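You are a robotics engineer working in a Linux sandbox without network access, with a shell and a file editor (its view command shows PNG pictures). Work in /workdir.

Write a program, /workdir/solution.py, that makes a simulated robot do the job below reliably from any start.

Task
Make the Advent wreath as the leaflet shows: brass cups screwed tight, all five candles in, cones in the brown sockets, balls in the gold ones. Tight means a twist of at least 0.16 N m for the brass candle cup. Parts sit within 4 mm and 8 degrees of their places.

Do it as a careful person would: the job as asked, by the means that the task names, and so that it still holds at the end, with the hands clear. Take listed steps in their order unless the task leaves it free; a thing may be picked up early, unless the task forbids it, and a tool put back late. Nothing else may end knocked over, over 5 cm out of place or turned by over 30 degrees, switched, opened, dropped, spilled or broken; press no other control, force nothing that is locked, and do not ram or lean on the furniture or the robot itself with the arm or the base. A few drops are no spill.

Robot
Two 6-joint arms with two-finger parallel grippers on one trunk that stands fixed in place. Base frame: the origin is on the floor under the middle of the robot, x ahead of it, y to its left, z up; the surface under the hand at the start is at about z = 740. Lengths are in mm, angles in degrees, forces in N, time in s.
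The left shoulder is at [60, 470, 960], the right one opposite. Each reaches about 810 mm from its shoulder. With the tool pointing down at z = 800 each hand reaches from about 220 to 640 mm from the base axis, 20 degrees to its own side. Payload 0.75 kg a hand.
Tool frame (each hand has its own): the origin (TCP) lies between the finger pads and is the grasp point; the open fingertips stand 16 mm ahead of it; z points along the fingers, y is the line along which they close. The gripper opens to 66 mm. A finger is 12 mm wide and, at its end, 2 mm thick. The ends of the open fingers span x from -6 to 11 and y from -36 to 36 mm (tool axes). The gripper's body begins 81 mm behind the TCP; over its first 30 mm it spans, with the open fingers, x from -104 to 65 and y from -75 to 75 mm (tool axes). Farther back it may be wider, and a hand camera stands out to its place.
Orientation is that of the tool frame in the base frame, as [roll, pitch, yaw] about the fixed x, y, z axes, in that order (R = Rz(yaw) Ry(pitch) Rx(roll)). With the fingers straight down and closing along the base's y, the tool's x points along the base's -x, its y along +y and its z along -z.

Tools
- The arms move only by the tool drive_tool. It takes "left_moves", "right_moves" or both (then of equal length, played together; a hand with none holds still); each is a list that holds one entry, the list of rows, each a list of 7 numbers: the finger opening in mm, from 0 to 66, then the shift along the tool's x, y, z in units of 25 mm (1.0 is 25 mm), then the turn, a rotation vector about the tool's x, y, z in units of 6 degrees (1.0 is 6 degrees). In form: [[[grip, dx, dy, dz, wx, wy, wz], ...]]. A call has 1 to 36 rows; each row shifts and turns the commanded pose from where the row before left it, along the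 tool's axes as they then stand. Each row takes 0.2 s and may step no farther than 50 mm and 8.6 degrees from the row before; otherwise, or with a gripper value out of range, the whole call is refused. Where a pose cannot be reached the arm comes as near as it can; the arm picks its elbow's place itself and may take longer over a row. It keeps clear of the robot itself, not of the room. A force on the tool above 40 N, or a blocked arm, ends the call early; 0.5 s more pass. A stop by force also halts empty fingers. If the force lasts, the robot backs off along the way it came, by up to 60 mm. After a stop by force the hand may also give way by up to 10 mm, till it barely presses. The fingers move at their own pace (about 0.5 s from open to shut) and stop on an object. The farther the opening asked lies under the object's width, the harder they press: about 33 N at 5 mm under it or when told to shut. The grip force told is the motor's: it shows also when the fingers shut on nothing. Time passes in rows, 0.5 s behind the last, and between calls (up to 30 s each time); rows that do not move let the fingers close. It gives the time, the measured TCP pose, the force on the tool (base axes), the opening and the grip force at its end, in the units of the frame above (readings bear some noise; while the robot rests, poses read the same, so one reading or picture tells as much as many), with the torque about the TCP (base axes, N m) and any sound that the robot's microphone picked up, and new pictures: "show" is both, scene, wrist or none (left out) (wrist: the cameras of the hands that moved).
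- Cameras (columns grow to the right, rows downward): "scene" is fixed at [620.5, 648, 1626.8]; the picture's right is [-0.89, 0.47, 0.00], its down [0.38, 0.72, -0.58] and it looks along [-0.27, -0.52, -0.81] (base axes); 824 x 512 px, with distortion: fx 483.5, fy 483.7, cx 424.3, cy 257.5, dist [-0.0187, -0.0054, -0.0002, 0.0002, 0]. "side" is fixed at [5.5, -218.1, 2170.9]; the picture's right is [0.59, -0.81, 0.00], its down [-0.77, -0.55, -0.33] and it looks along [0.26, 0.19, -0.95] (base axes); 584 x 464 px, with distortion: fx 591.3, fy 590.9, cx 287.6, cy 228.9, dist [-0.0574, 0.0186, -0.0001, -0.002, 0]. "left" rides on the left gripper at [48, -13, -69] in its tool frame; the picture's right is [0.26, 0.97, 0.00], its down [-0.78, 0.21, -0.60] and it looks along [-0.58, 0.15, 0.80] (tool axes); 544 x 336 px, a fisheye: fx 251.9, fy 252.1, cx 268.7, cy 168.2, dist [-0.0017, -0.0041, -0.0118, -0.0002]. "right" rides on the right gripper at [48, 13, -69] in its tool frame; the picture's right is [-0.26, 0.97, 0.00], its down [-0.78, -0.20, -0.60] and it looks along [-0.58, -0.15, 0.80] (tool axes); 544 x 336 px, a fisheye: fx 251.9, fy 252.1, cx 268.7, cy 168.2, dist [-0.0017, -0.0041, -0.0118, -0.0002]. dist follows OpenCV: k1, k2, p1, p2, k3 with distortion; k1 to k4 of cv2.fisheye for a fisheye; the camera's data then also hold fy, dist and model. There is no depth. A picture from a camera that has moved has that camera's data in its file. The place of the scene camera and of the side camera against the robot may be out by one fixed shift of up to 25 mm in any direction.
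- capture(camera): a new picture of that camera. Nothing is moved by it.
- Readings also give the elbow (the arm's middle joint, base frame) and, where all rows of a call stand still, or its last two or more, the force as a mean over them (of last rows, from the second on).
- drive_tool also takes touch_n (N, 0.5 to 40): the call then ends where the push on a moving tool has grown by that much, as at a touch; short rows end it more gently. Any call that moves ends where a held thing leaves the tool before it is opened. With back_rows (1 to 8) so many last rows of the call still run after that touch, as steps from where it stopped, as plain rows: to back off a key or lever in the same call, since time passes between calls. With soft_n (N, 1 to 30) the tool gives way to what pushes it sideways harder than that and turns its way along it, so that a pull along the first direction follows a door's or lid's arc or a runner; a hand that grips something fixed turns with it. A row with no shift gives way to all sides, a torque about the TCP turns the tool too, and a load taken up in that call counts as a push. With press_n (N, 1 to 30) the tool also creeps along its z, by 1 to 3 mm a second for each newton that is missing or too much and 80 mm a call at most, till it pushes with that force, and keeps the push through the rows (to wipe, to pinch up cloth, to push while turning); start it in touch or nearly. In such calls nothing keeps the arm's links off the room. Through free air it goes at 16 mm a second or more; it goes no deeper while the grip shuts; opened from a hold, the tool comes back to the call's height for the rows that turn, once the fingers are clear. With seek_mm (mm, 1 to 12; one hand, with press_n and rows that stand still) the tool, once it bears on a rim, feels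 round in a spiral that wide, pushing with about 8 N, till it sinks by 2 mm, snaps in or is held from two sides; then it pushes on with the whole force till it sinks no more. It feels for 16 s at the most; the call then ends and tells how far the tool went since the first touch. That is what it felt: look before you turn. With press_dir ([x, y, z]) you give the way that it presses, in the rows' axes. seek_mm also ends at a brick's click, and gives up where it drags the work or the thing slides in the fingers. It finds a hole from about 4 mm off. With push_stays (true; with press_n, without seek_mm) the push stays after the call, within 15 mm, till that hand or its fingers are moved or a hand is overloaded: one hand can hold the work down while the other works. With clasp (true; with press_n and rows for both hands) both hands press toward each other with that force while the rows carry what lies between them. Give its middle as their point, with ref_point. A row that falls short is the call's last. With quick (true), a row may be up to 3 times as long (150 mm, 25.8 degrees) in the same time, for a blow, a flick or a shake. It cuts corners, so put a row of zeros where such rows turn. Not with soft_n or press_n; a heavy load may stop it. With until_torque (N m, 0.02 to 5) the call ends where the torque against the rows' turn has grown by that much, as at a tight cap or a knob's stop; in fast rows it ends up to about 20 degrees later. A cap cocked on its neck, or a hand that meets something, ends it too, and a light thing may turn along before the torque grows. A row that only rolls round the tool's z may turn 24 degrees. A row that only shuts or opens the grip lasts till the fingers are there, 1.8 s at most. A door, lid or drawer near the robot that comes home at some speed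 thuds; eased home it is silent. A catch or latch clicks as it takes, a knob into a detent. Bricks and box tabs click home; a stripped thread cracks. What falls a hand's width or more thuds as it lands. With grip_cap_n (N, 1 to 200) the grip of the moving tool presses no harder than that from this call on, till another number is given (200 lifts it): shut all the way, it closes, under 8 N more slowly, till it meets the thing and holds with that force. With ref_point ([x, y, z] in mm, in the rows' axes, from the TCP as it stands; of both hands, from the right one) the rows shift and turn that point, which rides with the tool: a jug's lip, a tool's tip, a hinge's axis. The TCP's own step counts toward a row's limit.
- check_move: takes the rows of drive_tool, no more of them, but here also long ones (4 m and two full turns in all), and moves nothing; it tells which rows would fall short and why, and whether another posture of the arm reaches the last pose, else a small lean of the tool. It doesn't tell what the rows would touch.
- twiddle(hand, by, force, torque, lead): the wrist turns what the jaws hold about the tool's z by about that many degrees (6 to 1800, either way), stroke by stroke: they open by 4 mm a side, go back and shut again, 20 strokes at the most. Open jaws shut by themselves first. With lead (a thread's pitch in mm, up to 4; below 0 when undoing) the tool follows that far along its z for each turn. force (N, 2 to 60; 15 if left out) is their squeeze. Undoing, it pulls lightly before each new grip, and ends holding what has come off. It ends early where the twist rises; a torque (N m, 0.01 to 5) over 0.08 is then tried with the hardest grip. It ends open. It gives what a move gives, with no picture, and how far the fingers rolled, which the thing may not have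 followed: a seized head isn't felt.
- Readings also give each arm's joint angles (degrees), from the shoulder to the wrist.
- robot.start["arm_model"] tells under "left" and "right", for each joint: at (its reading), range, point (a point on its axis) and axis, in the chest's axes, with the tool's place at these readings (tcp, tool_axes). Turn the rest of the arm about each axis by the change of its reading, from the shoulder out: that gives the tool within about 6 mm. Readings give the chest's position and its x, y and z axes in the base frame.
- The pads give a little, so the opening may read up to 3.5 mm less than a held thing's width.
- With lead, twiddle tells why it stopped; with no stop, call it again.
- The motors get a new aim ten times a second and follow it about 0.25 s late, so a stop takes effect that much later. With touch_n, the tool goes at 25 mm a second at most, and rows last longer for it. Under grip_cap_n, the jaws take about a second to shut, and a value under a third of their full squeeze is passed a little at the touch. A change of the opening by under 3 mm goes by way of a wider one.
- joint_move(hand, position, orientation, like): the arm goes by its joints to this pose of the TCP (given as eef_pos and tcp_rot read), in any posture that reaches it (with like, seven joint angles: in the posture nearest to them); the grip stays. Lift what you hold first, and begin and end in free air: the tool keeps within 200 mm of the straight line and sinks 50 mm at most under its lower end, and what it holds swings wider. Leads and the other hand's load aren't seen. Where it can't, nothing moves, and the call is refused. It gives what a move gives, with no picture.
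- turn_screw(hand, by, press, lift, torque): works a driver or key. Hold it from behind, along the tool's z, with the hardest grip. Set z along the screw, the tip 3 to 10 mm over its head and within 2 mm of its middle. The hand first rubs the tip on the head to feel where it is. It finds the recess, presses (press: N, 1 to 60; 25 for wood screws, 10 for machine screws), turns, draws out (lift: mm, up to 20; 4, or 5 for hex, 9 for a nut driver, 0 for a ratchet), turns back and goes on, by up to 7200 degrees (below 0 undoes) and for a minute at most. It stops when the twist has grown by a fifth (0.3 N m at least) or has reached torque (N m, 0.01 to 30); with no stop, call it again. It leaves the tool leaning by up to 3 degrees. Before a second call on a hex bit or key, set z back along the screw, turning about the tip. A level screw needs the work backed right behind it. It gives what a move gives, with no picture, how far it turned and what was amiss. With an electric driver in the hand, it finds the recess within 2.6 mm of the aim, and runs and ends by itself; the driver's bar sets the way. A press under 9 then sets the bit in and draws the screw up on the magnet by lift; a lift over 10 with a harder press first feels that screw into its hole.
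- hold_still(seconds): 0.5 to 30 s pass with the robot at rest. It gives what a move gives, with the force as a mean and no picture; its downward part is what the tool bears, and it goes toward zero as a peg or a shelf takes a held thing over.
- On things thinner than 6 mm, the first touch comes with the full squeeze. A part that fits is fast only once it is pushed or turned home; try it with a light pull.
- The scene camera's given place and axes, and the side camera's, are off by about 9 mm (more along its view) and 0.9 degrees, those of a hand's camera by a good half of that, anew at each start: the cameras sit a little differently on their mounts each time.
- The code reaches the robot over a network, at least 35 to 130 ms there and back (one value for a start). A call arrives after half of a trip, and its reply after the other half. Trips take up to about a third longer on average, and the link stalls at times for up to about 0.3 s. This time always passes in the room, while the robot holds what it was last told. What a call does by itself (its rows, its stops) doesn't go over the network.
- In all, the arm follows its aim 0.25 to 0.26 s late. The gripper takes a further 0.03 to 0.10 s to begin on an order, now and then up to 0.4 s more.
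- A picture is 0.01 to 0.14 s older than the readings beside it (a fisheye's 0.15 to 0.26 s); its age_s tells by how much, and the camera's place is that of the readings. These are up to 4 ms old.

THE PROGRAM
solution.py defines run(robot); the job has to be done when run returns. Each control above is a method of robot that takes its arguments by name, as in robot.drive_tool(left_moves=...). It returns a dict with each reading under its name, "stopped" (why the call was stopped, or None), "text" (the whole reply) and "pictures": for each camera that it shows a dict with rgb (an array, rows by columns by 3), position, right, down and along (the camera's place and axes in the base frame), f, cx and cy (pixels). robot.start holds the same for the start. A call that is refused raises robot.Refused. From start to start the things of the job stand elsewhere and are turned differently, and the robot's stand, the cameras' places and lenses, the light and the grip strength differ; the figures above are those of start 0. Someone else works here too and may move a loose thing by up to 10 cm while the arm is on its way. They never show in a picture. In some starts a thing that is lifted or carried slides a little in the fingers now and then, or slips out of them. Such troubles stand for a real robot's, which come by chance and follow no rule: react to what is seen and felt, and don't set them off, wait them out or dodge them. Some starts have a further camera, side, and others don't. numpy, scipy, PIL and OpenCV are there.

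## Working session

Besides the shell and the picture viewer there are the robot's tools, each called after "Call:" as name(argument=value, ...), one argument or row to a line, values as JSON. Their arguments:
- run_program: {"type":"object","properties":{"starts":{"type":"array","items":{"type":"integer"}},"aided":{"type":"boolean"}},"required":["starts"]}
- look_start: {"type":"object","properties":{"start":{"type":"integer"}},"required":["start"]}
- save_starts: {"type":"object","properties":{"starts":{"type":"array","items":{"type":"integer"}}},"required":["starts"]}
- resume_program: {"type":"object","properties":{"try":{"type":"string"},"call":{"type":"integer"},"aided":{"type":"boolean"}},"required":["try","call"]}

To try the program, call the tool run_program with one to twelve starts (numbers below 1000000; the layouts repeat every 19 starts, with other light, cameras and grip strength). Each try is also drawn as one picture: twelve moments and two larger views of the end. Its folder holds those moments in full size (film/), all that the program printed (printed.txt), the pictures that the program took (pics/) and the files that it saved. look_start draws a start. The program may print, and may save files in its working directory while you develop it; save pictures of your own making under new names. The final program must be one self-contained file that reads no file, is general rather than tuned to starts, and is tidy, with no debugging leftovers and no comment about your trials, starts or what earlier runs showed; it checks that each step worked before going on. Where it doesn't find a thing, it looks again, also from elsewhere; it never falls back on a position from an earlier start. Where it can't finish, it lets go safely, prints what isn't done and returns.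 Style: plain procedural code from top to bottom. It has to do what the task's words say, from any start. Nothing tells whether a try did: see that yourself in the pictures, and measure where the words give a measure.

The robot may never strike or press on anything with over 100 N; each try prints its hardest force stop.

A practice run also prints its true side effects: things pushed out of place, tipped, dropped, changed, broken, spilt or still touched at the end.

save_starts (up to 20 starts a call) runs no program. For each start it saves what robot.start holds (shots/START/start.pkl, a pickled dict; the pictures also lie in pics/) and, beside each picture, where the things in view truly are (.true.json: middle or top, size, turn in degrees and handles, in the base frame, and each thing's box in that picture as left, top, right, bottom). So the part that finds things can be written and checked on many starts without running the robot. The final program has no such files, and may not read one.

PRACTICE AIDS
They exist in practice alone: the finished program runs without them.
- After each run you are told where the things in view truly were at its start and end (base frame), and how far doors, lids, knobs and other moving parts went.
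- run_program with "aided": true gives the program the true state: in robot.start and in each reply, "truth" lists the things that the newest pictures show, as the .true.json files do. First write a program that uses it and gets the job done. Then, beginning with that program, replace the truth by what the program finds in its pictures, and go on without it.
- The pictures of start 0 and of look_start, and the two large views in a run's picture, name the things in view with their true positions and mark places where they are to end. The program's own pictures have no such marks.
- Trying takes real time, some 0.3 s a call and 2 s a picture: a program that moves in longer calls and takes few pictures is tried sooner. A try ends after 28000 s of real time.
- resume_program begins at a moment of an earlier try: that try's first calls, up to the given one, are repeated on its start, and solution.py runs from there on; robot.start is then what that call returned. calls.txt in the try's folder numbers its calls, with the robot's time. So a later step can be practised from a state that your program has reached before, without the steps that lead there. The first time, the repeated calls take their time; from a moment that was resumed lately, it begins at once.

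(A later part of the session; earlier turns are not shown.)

```bash
cd /workdir/dev; ls -la; wc -l p*.py xlib.py x3.py; cat p1_base.py p2_motion.py
```

```text
total 12292
drwxr-xr-x 3 agent agent    4096 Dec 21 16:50 .
drwxr-xr-x 8 agent agent    4096 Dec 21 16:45 ..
drwxr-xr-x 2 agent agent    4096 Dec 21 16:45 __pycache__
-rw-r--r-- 1 agent agent    2116 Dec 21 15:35 ba0.py
-rw-r--r-- 1 agent agent     376 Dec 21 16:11 build.py
-rw-r--r-- 1 agent agent    1177 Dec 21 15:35 cam.py
-rw-r--r-- 1 agent agent   51802 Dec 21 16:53 core.py
-rw-r--r-- 1 agent agent    1527 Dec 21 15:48 dv.py
-rw-r--r-- 1 agent agent     237 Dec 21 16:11 ed.py
-rw-r--r-- 1 agent agent    1107 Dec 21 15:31 ex.py
-rw-r--r-- 1 agent agent    6378 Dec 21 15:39 fit0.py
-rw-r--r-- 1 agent agent     875 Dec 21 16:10 k1.py
-rw-r--r-- 1 agent agent     403 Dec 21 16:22 k2.py
-rw-r--r-- 1 agent agent    1184 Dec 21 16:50 k3.py
-rw-r--r-- 1 agent agent    1860 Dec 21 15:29 kin.py
-rw-r--r-- 1 agent agent     784 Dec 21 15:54 m1.py
-rw-r--r-- 1 agent agent     912 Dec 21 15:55 m2.py
-rw-r--r-- 1 agent agent     865 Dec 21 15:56 m3.py
-rw-r--r-- 1 agent agent     903 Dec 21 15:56 m4.py
-rw-r--r-- 1 agent agent    1443 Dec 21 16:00 m5.py
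-rw-r--r-- 1 agent agent     830 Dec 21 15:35 mont.py
-rw-r--r-- 1 agent agent    3790 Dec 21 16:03 p1_base.py
-rw-r--r-- 1 agent agent    6483 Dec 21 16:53 p2_motion.py
-rw-r--r-- 1 agent agent   10698 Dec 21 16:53 p3_vision.py
-rw-r--r-- 1 agent agent    8565 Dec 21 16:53 p4_ring.py
-rw-r--r-- 1 agent agent    7490 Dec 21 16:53 p5_things.py
-rw-r--r-- 1 agent agent    7033 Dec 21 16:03 p6_plan.py
-rw-r--r-- 1 agent agent    4738 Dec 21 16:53 p7_skills.py
-rw-r--r-- 1 agent agent    3005 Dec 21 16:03 p9_debug.py
-rw-r--r-- 1 agent agent 6183236 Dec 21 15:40 ringfits.pkl
-rw-r--r-- 1 agent agent 6158714 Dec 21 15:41 ringfits2.pkl
-rw-r--r-- 1 agent agent     367 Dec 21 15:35 show.py
-rw-r--r-- 1 agent agent    1536 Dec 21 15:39 t1.py
-rw-r--r-- 1 agent agent    2053 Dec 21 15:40 t2.py
-rw-r--r-- 1 agent agent    1782 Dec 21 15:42 t3.py
-rw-r--r-- 1 agent agent    1652 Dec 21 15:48 x1.py
-rw-r--r-- 1 agent agent     669 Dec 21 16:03 x2.py
-rw-r--r-- 1 agent agent    1534 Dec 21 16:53 x3.py
-rw-r--r-- 1 agent agent     928 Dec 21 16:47 x4.py
-rw-r--r-- 1 agent agent    3524 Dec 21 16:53 xlib.py
  115 p1_base.py
  150 p2_motion.py
  219 p3_vision.py
  174 p4_ring.py
  143 p5_things.py
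  142 p6_plan.py
  112 p7_skills.py
   48 p9_debug.py
   57 xlib.py
   28 x3.py
 1188 total
"""Assemble the Advent wreath in the leaflet's order: cups, pillar, cones, balls, red candles.

Lengths are in mm. Each arm first calibrates itself and its camera against the ring;
after that every grasp and insertion is aimed by fitting outlines in the wrist pictures.
"""
import cv2
import numpy as np
from scipy.optimize import least_squares
from scipy.spatial.distance import cdist
from scipy.spatial.transform import Rotation

# ---------------------------------------------------------------- geometry

TABLE = 740.0
UP = np.array([0.0, 0.0, 1.0])
SIDE = {"left": 1.0, "right": -1.0}
OTHER = {"left": "right", "right": "left"}
UPPER_ARM, ELBOW_STEP, FOREARM, HAND_LENGTH = 300.0, 59.55, 300.0, 199.8
JOINT_LOW = np.radians([-170, -100, 24, -170, -100, -170])
JOINT_HIGH = np.radians([170, 67, 172, 170, 122, 170])
OPEN = 66.0

ARM = {}      # per hand: readings, command, calibration, what it holds
WORLD = {}    # the robot and all that is known about the table


class Trouble(Exception):
    """A step did not work; the caller may look again and retry."""


def unit(v):
    return v / (np.linalg.norm(v, axis=-1, keepdims=True) + 1e-12)


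def rot_y(a):
    c, s = np.cos(a), np.sin(a)
    return np.array([[c, 0, s], [0, 1, 0], [-s, 0, c]])


def rot_z(a):
    c, s = np.cos(a), np.sin(a)
    return np.array([[c, -s, 0], [s, c, 0], [0, 0, 1]])


def from_vector(v):
    return cv2.Rodrigues(np.asarray(v, float))[0]


def to_vector(R):
    return Rotation.from_matrix(R).as_rotvec()


def pointing(yaw, pitch=0.0):
    """Tool axes: fingers down, leaning forward by pitch toward the direction yaw (degrees)."""
    return rot_z(np.radians(yaw)) @ rot_y(np.radians(180.0 - pitch))


def shoulder(hand):
    return np.array([60.0, 470.0 * SIDE[hand], 960.0])


def bearing(hand, point):
    d = np.asarray(point, float)[:2] - shoulder(hand)[:2]
    return np.degrees(np.arctan2(d[1], d[0]))


def chain(hand, q):
    """Tool place and axes, and each joint's place and axis."""
    R1 = rot_z(q[0])
    R2 = R1 @ rot_y(q[1])
    R3 = R2 @ rot_y(q[2])
    R4 = R3 @ rot_z(q[3])
    R5 = R4 @ rot_y(q[4])
    R6 = R5 @ rot_z(q[5])
    base = shoulder(hand)
    elbow = base + R2 @ [ELBOW_STEP, 0, UPPER_ARM]
    wrist = elbow + FOREARM * R3[:, 2]
    places = np.array([base, base, elbow, wrist, wrist, wrist])
    axes = np.array([UP, R2[:, 1], R3[:, 1], R4[:, 2], R5[:, 1], R6[:, 2]])
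    return wrist + HAND_LENGTH * R6[:, 2], R6, places, axes


def forward(hand, q):
    return chain(hand, q)[:2]


def jacobian(hand, q, point=None):
    p, _, places, axes = chain(hand, q)
    return np.vstack([np.cross(axes, (p if point is None else point) - places).T, axes.T])


def inverse(hand, p, R):
    """Joint angles for a tool pose (elbow up, wrist bent down), or None if out of reach."""
    w = p - HAND_LENGTH * R[:, 2] - shoulder(hand)
    reach = np.hypot(w[0], w[1])
    link, step = np.hypot(ELBOW_STEP, UPPER_ARM), np.arctan2(ELBOW_STEP, UPPER_ARM)
    cosine = (w @ w - link ** 2 - FOREARM ** 2) / (2 * link * FOREARM)
    if abs(cosine) > 1:
        return None
    bend = np.arccos(cosine)
    waist = np.arctan2(w[1], w[0])
    lean = np.arctan2(reach, w[2]) - np.arctan2(FOREARM * np.sin(bend), link + FOREARM * np.cos(bend)) - step
    M = (rot_z(waist) @ rot_y(lean + bend + step)).T @ R
    return np.array([waist, lean, bend + step, np.arctan2(M[1, 2], M[0, 2]),
                     np.arccos(np.clip(M[2, 2], -1, 1)), np.arctan2(M[2, 1], -M[2, 0])])


def joints_for(hand, p, R):
    """The motor angles that truly put the tool at this pose, or None if the arm cannot."""
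    q = inverse(hand, np.asarray(p, float), R)
    if q is None:
        return None
    q = q - ARM[hand]["offset"]
    return q if np.all(q > JOINT_LOW) and np.all(q < JOINT_HIGH) else None


# ---------------------------------------------------------------- motion

# Friction: a moving joint comes to rest this far behind its aim.
LAG = np.radians([0.32, 0.66, 0.48, 0.10, 0.12, 0.25])


def read_pose(reply, hand):
    return (np.array(reply[hand + "_eef_pos"], float),
            Rotation.from_euler("xyz", reply[hand + "_tcp_rot"], degrees=True).as_matrix())


def note(reply):
    """Take over a reply's readings; the finely read tool pose sharpens the joint angles."""
    for hand, arm in ARM.items():
        if hand + "_eef_pos" not in reply:
            continue
        s = -SIDE[hand]
        q = np.radians(np.array(reply[hand + "_joint angles"], float)[[0, 1, 3, 4, 5, 6]]) * [s, 1, 1, s, 1, s]
        p, R = read_pose(reply, hand)
        p0, R0 = forward(hand, q)
        weight = np.array([10.0] * 3 + [1200.0] * 3)
        J = jacobian(hand, q) * weight[:, None]
        error = np.r_[p - p0, to_vector(R @ R0.T)] * weight
        arm["q"] = q + np.linalg.solve(J.T @ J + 600.0 ** 2 * np.eye(6), J.T @ error)
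        arm["p"], arm["R"] = forward(hand, arm["q"] + arm["offset"])
        arm["readings"] = list(reply[hand + "_joint angles"])
        arm["width"] = reply[hand + "_grip_width"]
        arm["squeeze"] = reply[hand + "_gripper_force"]
        arm["wrench"] = np.r_[reply[hand + "_ft_force"], reply[hand + "_wrist_torque"]]
    return reply


def droop(hand, q):
    """How far each joint settles beyond its command: the arm's weight, and a part learned on the way."""
    elbow, wrist = (chain(hand, q)[2][2:4] - shoulder(hand)) @ radial(q[0])
    return np.radians([0, (wrist + 0.6 * elbow) / 485, (wrist - elbow) / 540, 0, 0.07, 0]) + ARM[hand]["bias"]


def drive(hand, aims, grip=None, rest=0, **options):
    """Play a list of joint aims as rows of the drive tool; returns why it stopped early, or None."""
    arm = ARM[hand]
    if grip is not None:
        arm["grip"] = float(np.clip(grip, 0, OPEN))
    p0, R0 = forward(hand, arm["command"])
    rows = []
    for q in aims:
        arm["command"] = q - droop(hand, q)
        p1, R1 = forward(hand, arm["command"])
        turn = to_vector(R0.T @ R1)
        n = int(max(np.linalg.norm(p1 - p0) / 45, np.degrees(np.linalg.norm(turn)) / 8)) + 1
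        for k in range(n):
            shift = (R0 @ from_vector(turn * k / n)).T @ (p1 - p0) / n
            rows.append([arm["grip"], *(shift / 25).tolist(), *(np.degrees(turn) / n / 6).tolist()])
        p0, R0 = p1, R1
    rows += [[arm["grip"], 0, 0, 0, 0, 0, 0]] * rest
    for first in range(0, len(rows), 36):
        reply = note(WORLD["robot"].drive_tool(**{hand + "_moves": [rows[first:first + 36]]}, **options))
        if reply["stopped"] or "out of reach" in reply["text"]:
            arm["command"] = arm["q"].copy()
            return reply["stopped"] or "out of reach"
    return None


def anchor(hand):
    """In free air, give the arm an absolute command where it is, so that later rows start from a known one."""
    arm = ARM[hand]
    command = arm["q"] - droop(hand, arm["q"])
    p, R = forward(hand, command)
    try:
        note(WORLD["robot"].joint_move(hand=hand, position=p.tolist(), like=arm["readings"],
                                       orientation=Rotation.from_matrix(R).as_euler("xyz", degrees=True).tolist()))
        arm["command"] = command
    except WORLD["robot"].Refused:
        pass


def follow(hand, path, grip=None, **options):
    """Move the joints through these angles, leading each by its friction lag."""
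    arm = ARM[hand]
    aims, lead, last, run = [], np.zeros(6), arm["q"], np.zeros(6)
    for q in path:
        moving = np.abs(q - last) > np.radians(0.06)
        run = np.where(moving, run * (run * (q - last) > 0) + q - last, run)
        lead, last = np.sign(run) * LAG, np.where(moving, q, last)
        aims.append(q + lead)
    stopped = drive(hand, aims, grip, **options)
    if path and not stopped:
        DEBUG('   follow', hand, np.degrees(arm["q"] - path[-1]), np.sign(run) * (np.abs(run) > np.radians(1.5)), np.degrees(arm["bias"]))
        arm["bias"] += 0.2 * np.clip(arm["q"] - path[-1], -0.01, 0.01) * (np.abs(run) > np.radians(1.5))
    return stopped


def line(hand, start, end, step=30.0):
    """Joint angles along a straight line between two tool poses, or None if out of reach."""
    (p0, R0), (p1, R1) = start, end
    turn = to_vector(R0.T @ R1)
    n = int(max(np.linalg.norm(p1 - p0) / step, np.degrees(np.linalg.norm(turn)) / 6)) + 1
    path = [joints_for(hand, p0 + (p1 - p0) * k / n, R0 @ from_vector(turn * k / n)) for k in range(1, n + 1)]
    return None if any(q is None for q in path) else path


def here(hand):
    return ARM[hand]["p"].copy(), ARM[hand]["R"].copy()


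def move(hand, p, R, step=30.0, grip=None, **options):
    path = line(hand, here(hand), (np.asarray(p, float), R), step)
    if path is None:
        raise Trouble("the %s hand cannot reach %s" % (hand, np.round(p)))
    return follow(hand, path, grip, **options)


def tip_at(hand, tip):
    return ARM[hand]["p"] + ARM[hand]["R"] @ tip


def nudge(hand, tip, target, height=1.0, step=6.0, **options):
    """A slow, short move of a point of the tool. Waist and elbow stick and slip, so they are left at rest."""
    arm = ARM[hand]
    start = tip_at(hand, tip)
    free = [1, 3, 4] if abs(target[2] - start[2]) > height else [3, 4]
    n = int(np.linalg.norm(target - start) / step) + 1
    q, aims = arm["q"].copy(), []
    for k in range(1, n + 1):
        for _ in range(2):
            p, R = forward(hand, q + arm["offset"])
            J = jacobian(hand, q + arm["offset"], p + R @ tip)[:len(free), free]
            miss = start + (target - start) * k / n - p - R @ tip
            q[free] += np.linalg.solve(J.T @ J + 100 * np.eye(len(free)), J.T @ miss[:len(free)])
        aims.append(q + np.sign(q - arm["q"]) * LAG)
    return drive(hand, aims, **options)


def settle(hand, tip, target, across=1.0, height=1.5, tries=4):
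    """Nudge until that point of the tool has arrived."""
    for _ in range(tries):
        miss = target - tip_at(hand, tip)
        DEBUG('   miss', miss)
        if np.hypot(miss[0], miss[1]) < across and abs(miss[2]) < height:
            return
        if np.hypot(miss[0], miss[1]) > 4.5:
            move(hand, ARM[hand]["p"] + miss, ARM[hand]["R"], step=10)
        else:
            nudge(hand, tip, target, height)


def set_grip(hand, width, **options):
    return drive(hand, [], width, rest=1, **options)
```

```bash
cd /workdir/dev; cat p3_vision.py p4_ring.py
```

```text
# ---------------------------------------------------------------- pictures

# Corners of one finger: tool x, distance outward from its pad, tool z.
FINGER = np.array([(9, 0, 17.5), (-0.5, 0, 17), (9, 2, 17), (-0.5, 2, 17), (-15, 0, -45), (22, 0, -45),
                   (20, 16, -28), (-12, 16, -28), (22, 40, -45), (-20, 40, -45), (-22, 0, -80), (25, 0, -80),
                   (25, 42, -80), (-22, 42, -80)], float)


def project(view, points):
    """Fisheye pixel positions of points in the base frame."""
    Q = (np.asarray(points, float) - view["c"]) @ view["R"]
    r = np.hypot(Q[..., 0], Q[..., 1]) + 1e-9
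    angle = np.arctan2(r, Q[..., 2])
    a2, d = np.minimum(angle, 1.35) ** 2, view["dist"]
    s = angle * (1 + a2 * (d[0] + a2 * (d[1] + a2 * (d[2] + a2 * d[3])))) / r
    return np.stack([view["cx"] + view["f"] * Q[..., 0] * s, view["cy"] + view["fy"] * Q[..., 1] * s], -1)


def sample(image, uv, border=cv2.BORDER_CONSTANT):
    uv = np.asarray(uv, np.float32)
    return cv2.remap(image, uv[..., 0], uv[..., 1], cv2.INTER_LINEAR, borderMode=border)


def ramp(x, low, high):
    return np.clip((x - low) / (high - low), 0, 1)


def table_colour(rgb):
    """The wood's colour in this camera, as a reference for white balance and brightness."""
    x = rgb[::3, ::3].reshape(-1, 3).astype(float) + 1
    warm, yellow = np.log(x[:, 0] / x[:, 1]), np.log(x[:, 1] / x[:, 2])
    wood = (x[:, 1] > 60) & (warm > -0.03) & (warm < 0.4) & (yellow > 0.13) & (yellow < 0.6)
    return np.median(x[wood], 0) if wood.sum() > 100 else np.array([170.0, 148.0, 115.0])


def colour_maps(rgb, wood):
    """How much each pixel looks like each material, from 0 to 1."""
    x = cv2.GaussianBlur(rgb.astype(np.float32), (0, 0), 0.7) / np.float32(wood) + 0.05
    warm, yellow, light = np.log(x[..., 0] / x[..., 1]), np.log(x[..., 1] / x[..., 2]), x.mean(2)
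    gold = ramp(yellow, 0.1, 0.45) * ramp(warm, -0.2, -0.05) * ramp(warm, 0.7, 0.45)
    green = ramp(warm, -0.12, -0.3)
    return {"gold": gold,
            "shiny": np.maximum(gold, ramp(light, 0.5, 0.9) * ramp(warm, -0.3, -0.15)),
            "brown": ramp(warm, -0.12, 0.18),
            "green": green * ramp(light, 0.9, 0.6),
            "stem": ramp(light, 0.5, 0.25) * ramp(warm, 0.0, -0.12),
            "cone": ramp(warm, 0.02, 0.16) * ramp(light, 0.7, 0.45) * ramp(yellow, 0.3, 0.12) * ramp(warm, 0.8, 0.6),
            "red": ramp(warm, 0.45, 0.8),
            "white": ramp(yellow, -0.05, -0.13) * ramp(light, 0.35, 0.55)}


def paint(view, mask, points, value, grow=0):
    """Fill the picture of the convex hull of these points."""
    pairs = points[:, None] + (points[None] - points[:, None]) * np.linspace(0, 0.5, 5)[:, None, None, None]
    uv = project(view, pairs.reshape(-1, 3) if len(points) < 20 else points)
    hull = cv2.convexHull(np.clip(uv, -2000, 2000).round().astype(np.int32))
    cv2.fillConvexPoly(mask, hull, value)
    if grow:
        cv2.polylines(mask, [hull], True, value, 2 * grow)


def place_camera(view):
    """Set the camera's true pose, and what the fingers hide, from the arm's calibration."""
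    arm = ARM[view["hand"]]
    view["tool"] = p, R = forward(view["hand"], view["q"] + arm["offset"])
    view["c"], view["R"] = p + R @ arm["camera"][0], R @ arm["camera"][1]
    rows, columns = view["image"].shape[:2]
    free = np.zeros((rows, columns), np.uint8)
    cv2.circle(free, (columns // 2, rows // 2), columns // 2 - 12, 1, -1)
    free[:3] = free[-3:] = 0
    for side in (1, -1):
        corners = FINGER * [1, side, 1] + [0, side * view["width"] / 2, 0]
        for part in (corners[:8], corners[4:]):
            paint(view, free, p + part @ R.T, 0, grow=2)
    view["free"] = free
    return view


def make_view(hand, picture, q, width):
    view = {key: picture[key] for key in ("f", "fy", "cx", "cy", "dist")}
    view.update(hand=hand, q=q.copy(), width=width, image=picture["rgb"].astype(np.float32),
                maps=colour_maps(picture["rgb"], ARM[hand]["wood"]))
    return place_camera(view)


def look(hand):
    """A picture from the resting hand."""
    arm = ARM[hand]
    drive(hand, [arm["q"]], rest=1)
    picture = WORLD["robot"].capture(camera=hand)["pictures"][hand]
    return make_view(hand, picture, arm["q"], arm["width"])


# ---------------------------------------------------------------- outline fitting

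def radial(a):
    return np.stack([np.cos(a), np.sin(a), 0 * a], -1)


def oriented(points, tangents, normals, eye):
    """For edge points, the outward directions square to both the edge and the line of sight."""
    outward = unit(np.cross(points - eye, tangents))
    return points, outward * np.sign((outward * normals).sum(1))[:, None]


def silhouette(profile, eye, step):
    """Outline of a body of revolution; its profile lists (radius, height) from the bottom up."""
    profile = np.array(profile, float)
    away, toward = np.hypot(eye[0], eye[1]) + 1e-6, np.arctan2(eye[1], eye[0])
    d = np.diff(profile, axis=0)
    length = np.hypot(d[:, 0], d[:, 1])
    out, up = d[:, 1] / length, -d[:, 0] / length
    points, tangents, normals = [], [], []
    for i in range(len(d)):
        if abs(out[i]) > 1e-6:
            n = max(1, round(length[i] / step))
            r, z = (profile[i] + np.outer((np.arange(n) + 0.5) / n, d[i])).T
            cosine = (r - up[i] / out[i] * (eye[2] - z)) / away
            seen = np.abs(cosine) < 1
            for side in (1, -1):
                e = radial(toward + side * np.arccos(cosine[seen]))
                points.append(e * r[seen, None] + np.outer(z[seen], UP))
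                tangents.append(e * d[i, 0] + d[i, 1] * UP)
                normals.append(e * out[i] + up[i] * UP)
        if i and d[i - 1, 0] * d[i, 1] > d[i - 1, 1] * d[i, 0]:
            r, z = profile[i]
            n = max(8, int(2 * np.pi * r / step))
            a = (np.arange(n) + 0.5) * 2 * np.pi / n
            facing = [out[k] * (away * np.cos(a) - r) + up[k] * (eye[2] - z) for k in (i - 1, i)]
            e = radial(a[facing[0] * facing[1] < 0] + toward)
            points.append(e * r + z * UP)
            tangents.append(np.cross(UP, e))
            normals.append(e * (out[i] + out[i - 1]) + (up[i] + up[i - 1]) * UP)
    P, M = oriented(np.concatenate(points), np.concatenate(tangents), np.concatenate(normals), eye)
    outer = ~pierces(profile, eye, P + 0.3 * M)
    return P[outer], M[outer]


def pierces(profile, eye, points):
    """Whether the sight lines through these points meet the body of revolution."""
    profile = np.array(profile, float)
    slices = np.concatenate([profile[:-1] + np.diff(profile, axis=0) * s for s in (0, 0.25, 0.5, 0.75)])
    ray = points - eye
    reach = (slices[:, 1] - eye[2]) / np.where(np.abs(ray[:, 2:]) < 1e-6, 1e-6, ray[:, 2:])
    return ((np.hypot(eye[0] + reach * ray[:, :1], eye[1] + reach * ray[:, 1:2]) < slices[:, 0]) & (reach > 0)).any(1)


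def circle(radius, z, eye, step):
    n = max(8, int(2 * np.pi * radius / step))
    e = radial(np.arange(n) * 2 * np.pi / n)
    return oriented(e * radius + z * UP, np.cross(UP, e), e, eye)


def tube(radius, bottom, top):
    return [(0, bottom), (radius, bottom), (radius, top), (0, top)]


def find_edges(view, material, uv, normal, span):
    """Along each normal: where the material ends (pixels from uv), and how clearly."""
    t = np.arange(-span - 3, span + 3.01, 0.5)
    grid = uv[:, None] + normal[:, None] * t[:, None]
    colour = sample(view["image"], grid, cv2.BORDER_REPLICATE)
    total = np.pad(np.cumsum(sample(view["maps"][material], grid, cv2.BORDER_REPLICATE), 1), ((0, 0), (1, 0)))
    i = np.arange(6, len(t) - 6)
    drop = (total[:, i] - total[:, i - 5] - total[:, i + 6] + total[:, i + 1]) / 5
    rows = np.arange(len(uv))
    best = np.argmax(drop * (1 - 0.3 * (t[i] / span) ** 2), 1)
    window = colour[rows[:, None], best[:, None] + np.arange(13)]
    contrast = window[:, -3:].mean(1) - window[:, :3].mean(1)
    slope = np.maximum(0, (np.diff(window, axis=1) * contrast[:, None]).sum(2)) ** 2 + 1e-6
    return t[best + 6] + (slope * (np.arange(12) - 5.5) / 2).sum(1) / slope.sum(1), drop[rows, best]


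def match_edges(view, edges, p, R, span):
    """Per visible edge point: its miss in pixels, its weight and the miss's rate with the pose."""
    parts = [e for e in edges((view["c"] - p) @ R) if len(e[0])]
    P = p + np.concatenate([e[0] for e in parts]) @ R.T
    M = np.concatenate([e[1] for e in parts]) @ R.T
    material = np.concatenate([[e[2]] * len(e[0]) for e in parts])
    label = np.concatenate([[e[3]] * len(e[0]) for e in parts])
    uv = project(view, P)
    seen = sample(view["free"], uv[None])[0] > 0
    if "depth" in view:
        seen &= sample(view["depth"], uv[None].round())[0] > np.linalg.norm(P - view["c"], axis=1)
    P, M, material, label, uv = P[seen], M[seen], material[seen], label[seen], uv[seen]
    along = unit(project(view, P + 0.1 * unit(np.cross(M, P - view["c"]))) - uv)
    rate = (project(view, P + 0.1 * M) - uv) / 0.1
    rate -= along * (rate * along).sum(1)[:, None]
    miss, clear = np.zeros(len(P)), np.zeros(len(P))
    for name in set(material):
        m = material == name
        miss[m], clear[m] = find_edges(view, name, uv[m], unit(rate[m]), span)
    J = np.hstack([M, np.cross(P - p, M)]) * np.linalg.norm(rate, axis=1)[:, None]
    return miss, ramp(clear, 0.15, 0.45), J, label, uv


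def doubt(place, turn):
    """Information matrix of a pose known to so many mm and degrees, per axis."""
    return np.diag(1 / np.r_[np.ones(3) * place, np.radians(np.ones(3) * turn)] ** 2)


def fit(views, edges, p, R, prior, spans=(10, 6, 4, 3), slack=1.0, centre=None):
    """Move a body until its edges lie on those in the pictures; slack is the model's roughness in pixels."""
    p0, R0 = (p, R) if centre is None else centre
    for span in spans:
        miss, weight, J, label, uv = [np.concatenate(x) for x in zip(*[match_edges(v, edges, p, R, span) for v in views])]
        x, x0 = np.zeros(6), np.r_[p - p0, to_vector(R @ R0.T)]
        for k in range(5):
            scale = max(0.6 * slack, span / (2 + k))
            w = weight / (1 + ((miss - J @ x) / scale) ** 2) ** 2 / scale ** 2 / 4
            information = J.T @ (J * w[:, None])
            x = np.linalg.solve(information + prior, J.T @ (w * miss) - prior @ x0)
        p, R = p + x[:3], from_vector(x[3:]) @ R
    good = (np.abs(miss - J @ x) < 1.3 * slack) & (weight > 0.3)
    return {"p": p, "R": R, "good": good, "count": int(good.sum()), "share": good.sum() / (len(good) + 1),
            "label": label, "uv": uv, "information": information,
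            "spread": np.sqrt(np.diag(np.linalg.inv(information + prior)))}


# ---------------------------------------------------------------- the ring

# Twelve places round the ring, 30 degrees apart: brown socket, gold socket, stud, and so on.
RING_RADIUS, SOCKET_TOP, WASHER_TOP = 122.0, 38.0, 21.5
PLACES = RING_RADIUS * radial(np.radians(30.0 * np.arange(12) - 15))
CENTRE = 12
SOCKET, DISH = tube(7.4, 19.7, SOCKET_TOP), tube(30.8, 7.4, 22.4)


def ring_edges(eye):
    """The ring's own edges that nothing covers yet, in its frame (origin on the table)."""
    filled, edges = WORLD["filled"], []
    for k, place in enumerate(PLACES):
        local = eye - place
        step = np.linalg.norm(local - 30 * UP) / 84
        if k % 3 < 2:
            P, M = silhouette(SOCKET, local, step)
            edges.append((P + place, M, "shiny" if k % 3 else "brown", k))
        elif k not in filled:
            P, M = circle(11.0, WASHER_TOP, local, step)
            edges.append((P + place, M, "shiny", k))
    step = np.linalg.norm(eye) / 50
    edges.append((*silhouette(DISH, eye, step), "gold", CENTRE))
    for k in range(4):
        along, across = rot_z(k * np.pi / 2).T[:2]
        for out in (across, -across):
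            top = eye @ out < 11.8
            P = np.outer(np.arange(38, 76, step), along) + 11.8 * out + 6.9 * top * UP
            P, M = oriented(P, along, out + (UP if top else -UP), eye)
            keep = ~pierces(DISH, eye, P)
            edges.append((P[keep], M[keep], "green", CENTRE + 1))
    for k, kind in filled.items():
        if kind == "cup":
            seat = PLACES[k] + WASHER_TOP * UP
            P, M = silhouette(SHAPE[kind], eye - seat, np.linalg.norm(eye - seat) / 60)
            edges.append((P + seat, M, "gold", k))
    return edges


def top_view(view, material, xs, ys, z):
    """A material's map laid out on a level plane, and where the picture shows that plane."""
    X, Y = np.meshgrid(xs, ys, indexing="ij")
    uv = project(view, np.stack([X, Y, np.full_like(X, z)], -1))
    seen = sample(view["free"], uv).astype(np.float32)
    return sample(view["maps"][material], uv) * seen, seen


def search_ring(view):
    """Find the ring anywhere on the table in one picture from above; None if it is not there."""
    xs, ys = np.arange(100.0, 750, 3), np.arange(-450.0, 400, 3)
    green, seen = top_view(view, "green", xs, ys, TABLE + 20)
    r = np.hypot(*np.meshgrid(np.arange(-60, 61) * 3.0, np.arange(-60, 61) * 3.0))
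    band, beside = (r > 95) & (r < 150), ((r > 40) & (r < 80)) | ((r > 165) & (r < 180))
    score = cv2.filter2D(green, -1, np.float32(band / band.sum() - beside / beside.sum()), borderType=cv2.BORDER_CONSTANT)
    i, j = np.unravel_index(np.argmax(score), score.shape)
    if score[i, j] < 0.15:
        return None
    maps = [cv2.GaussianBlur(top_view(view, m, xs, ys, TABLE + z)[0], (0, 0), 1.5)
            for m, z in (("brown", 32), ("gold", 30), ("gold", 22))]
    maps[0] = maps[0] - 2 * maps[1]
    guesses = []
    for yaw in np.radians(np.arange(-45, 45, 2.5)):
        spots = PLACES @ rot_z(yaw).T / 3
        di, dj = np.meshgrid(np.arange(-6, 7), np.arange(-6, 7), indexing="ij")
        total = sum(sample(maps[k % 3], np.stack([j + dj + s[1], i + di + s[0]], -1)) for k, s in enumerate(spots))
        n = np.argmax(total)
        guesses.append((total.flat[n], yaw, xs[i] + 3 * di.flat[n], ys[j] + 3 * dj.flat[n]))
    fits = [fit([view], ring_edges, np.array([x, y, TABLE]), rot_z(yaw), doubt(12, 3), (8, 6, 4, 3, 3))
            for _, yaw, x, y in sorted(guesses, reverse=True)[:3]]
    best = max(fits, key=lambda f: f["count"])
    return best if best["share"] > 0.55 and best["count"] > 80 else None


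def level(R):
    """The turn about the vertical that is nearest to these axes."""
    return rot_z(np.arctan2(R[1, 0] - R[0, 1], R[0, 0] + R[1, 1]))


def solve_calibration():
    """Both arms' joint offsets and camera mounts, and the ring's pose, that explain all sightings of the ring."""
    ring_p, ring_R = WORLD["ring"]
    per_arm = np.r_[np.radians([2.0, 0.7, 0.7, 2.5, 2.5, 3.0]), [5.0] * 3, np.radians([0.6] * 3)]
    expected = np.r_[per_arm, per_arm, 50, 50, 0.2]

    def unpack(y):
        x = y * expected
        arms = {hand: (e[:6], ARM[hand]["mount"][0] + e[6:9], from_vector(e[9:]) @ ARM[hand]["mount"][1])
                for hand, e in zip(SIDE, (x[:12], x[12:24]))}
        return arms, (np.array([ring_p[0] + x[24], ring_p[1] + x[25], TABLE]), rot_z(x[26]) @ ring_R)

    def misfit(y):
        arms, (p1, R1) = unpack(y)
        errors = [y]
        for hand, q, seen_p, seen_R, weight in WORLD["sightings"]:
            offset, camera_p, camera_R = arms[hand]
            p, R = forward(hand, q + offset)
            c, C = p + R @ camera_p, R @ camera_R
            turn = C @ seen_R @ R1.T
            errors.append(weight @ np.r_[c + C @ seen_p - p1, (turn - turn.T)[[2, 0, 1], [1, 2, 0]] / 2])
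        return np.concatenate(errors)

    solved = least_squares(misfit, np.r_[WORLD["calibration"], 0, 0, 0], loss="soft_l1", f_scale=2.5, max_nfev=12).x
    WORLD["calibration"] = solved[:24]
    arms, WORLD["ring"] = unpack(solved)
    for hand, arm in ARM.items():
        arm["offset"], arm["camera"] = arms[hand][0], arms[hand][1:]
        arm["p"], arm["R"] = forward(hand, arm["q"] + arm["offset"])


def sighting(view, found):
    """The ring's pose in the camera's frame, with a weight that allows for the arm's play."""
    lever = np.eye(6)
    lever[:3, 3:] = np.cross(np.eye(3), found["p"] - view["c"]).T
    covariance = np.linalg.inv(found["information"] + doubt(50, 20)) + lever @ np.linalg.inv(doubt(0.4, 0.12)) @ lever.T
    weight = np.linalg.cholesky(np.linalg.inv(covariance)).T
    return view["hand"], view["q"], (found["p"] - view["c"]) @ view["R"], view["R"].T @ found["R"], weight


def add_sighting(view, first):
    """Find the ring in a picture and improve the calibration with it."""
    found = None if first else fit([view], ring_edges, *WORLD["ring"], doubt(12, 3), (12, 8, 5, 3, 3))
    if found is None or found["share"] < 0.6:
        found = search_ring(view)
    if found is None:
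        return False
    if WORLD["sightings"]:
        turn = to_vector(level(found["R"]).T @ WORLD["ring"][1])[2]
        found["R"] = found["R"] @ rot_z(np.round(turn / (np.pi / 2)) * np.pi / 2)
    else:
        WORLD["ring"] = np.r_[found["p"][:2], TABLE], level(found["R"])
    WORLD["sightings"].append(sighting(view, found))
    solve_calibration()
    hand = view["hand"]; DEBUG(hand, 'cal', view, found, np.degrees(ARM[hand]['offset']), ARM[hand]['camera'][0], WORLD['ring'][0])
    return True


def calibrate(hand):
    """Look at the ring from several postures and solve for the arm's and its camera's errors."""
    seen, views = 0, []
    # distance short of the ring's centre, height above the table, turn from the arm's bearing, pitch
    for back, height, turn, pitch in ((120, 230, 0, -8), (110, 190, 0, 0), (80, 170, -65, 0), (90, 140, -30, 20),
                                      (110, 130, 0, 35), (90, 140, 30, 20), (80, 170, 65, 0), (110, 130, 0, 0)):
        centre = WORLD["ring"][0]
        yaw = bearing(hand, centre)
        R = pointing(yaw + turn, pitch)
        p = centre - back * radial(np.radians(yaw)) + height * UP
        while joints_for(hand, p + 15 * radial(np.radians(yaw)), R) is None and np.linalg.norm(p - centre) < 400:
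            p = p - 10 * radial(np.radians(yaw))
        follow(hand, between(hand, ARM[hand]["q"], joints_for(hand, p, R)))
        views.append(look(hand))
        seen += add_sighting(views[-1], first=seen == 0)
    if seen < 5:
        raise Trouble("the %s hand did not see the ring well enough" % hand)
    return views


def begin(robot):
    start = robot.start
    WORLD.update(robot=robot, filled={}, things=[], rack=[], sightings=[], calibration=np.zeros(24),
                 ring=(np.array([400.0, -50.0, TABLE]), np.eye(3)),
                 leaflet=(np.array([620.0, -50.0, TABLE]), np.eye(3)))
    for hand in SIDE:
        picture = start["pictures"][hand]
        p, R = read_pose(start, hand)
        axes = Rotation.from_matrix(np.array([picture["right"], picture["down"], picture["along"]]).T).as_matrix()
        mount = R.T @ (np.array(picture["position"]) - p), R.T @ axes
        ARM[hand] = {"offset": np.zeros(6), "bias": np.zeros(6), "mount": mount, "camera": mount, "grip": OPEN, "held": None,
                     "wood": table_colour(picture["rgb"])}
    note(start)
    for hand, arm in ARM.items():
        arm["command"] = arm["q"] - droop(hand, arm["q"])
        anchor(hand)
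```

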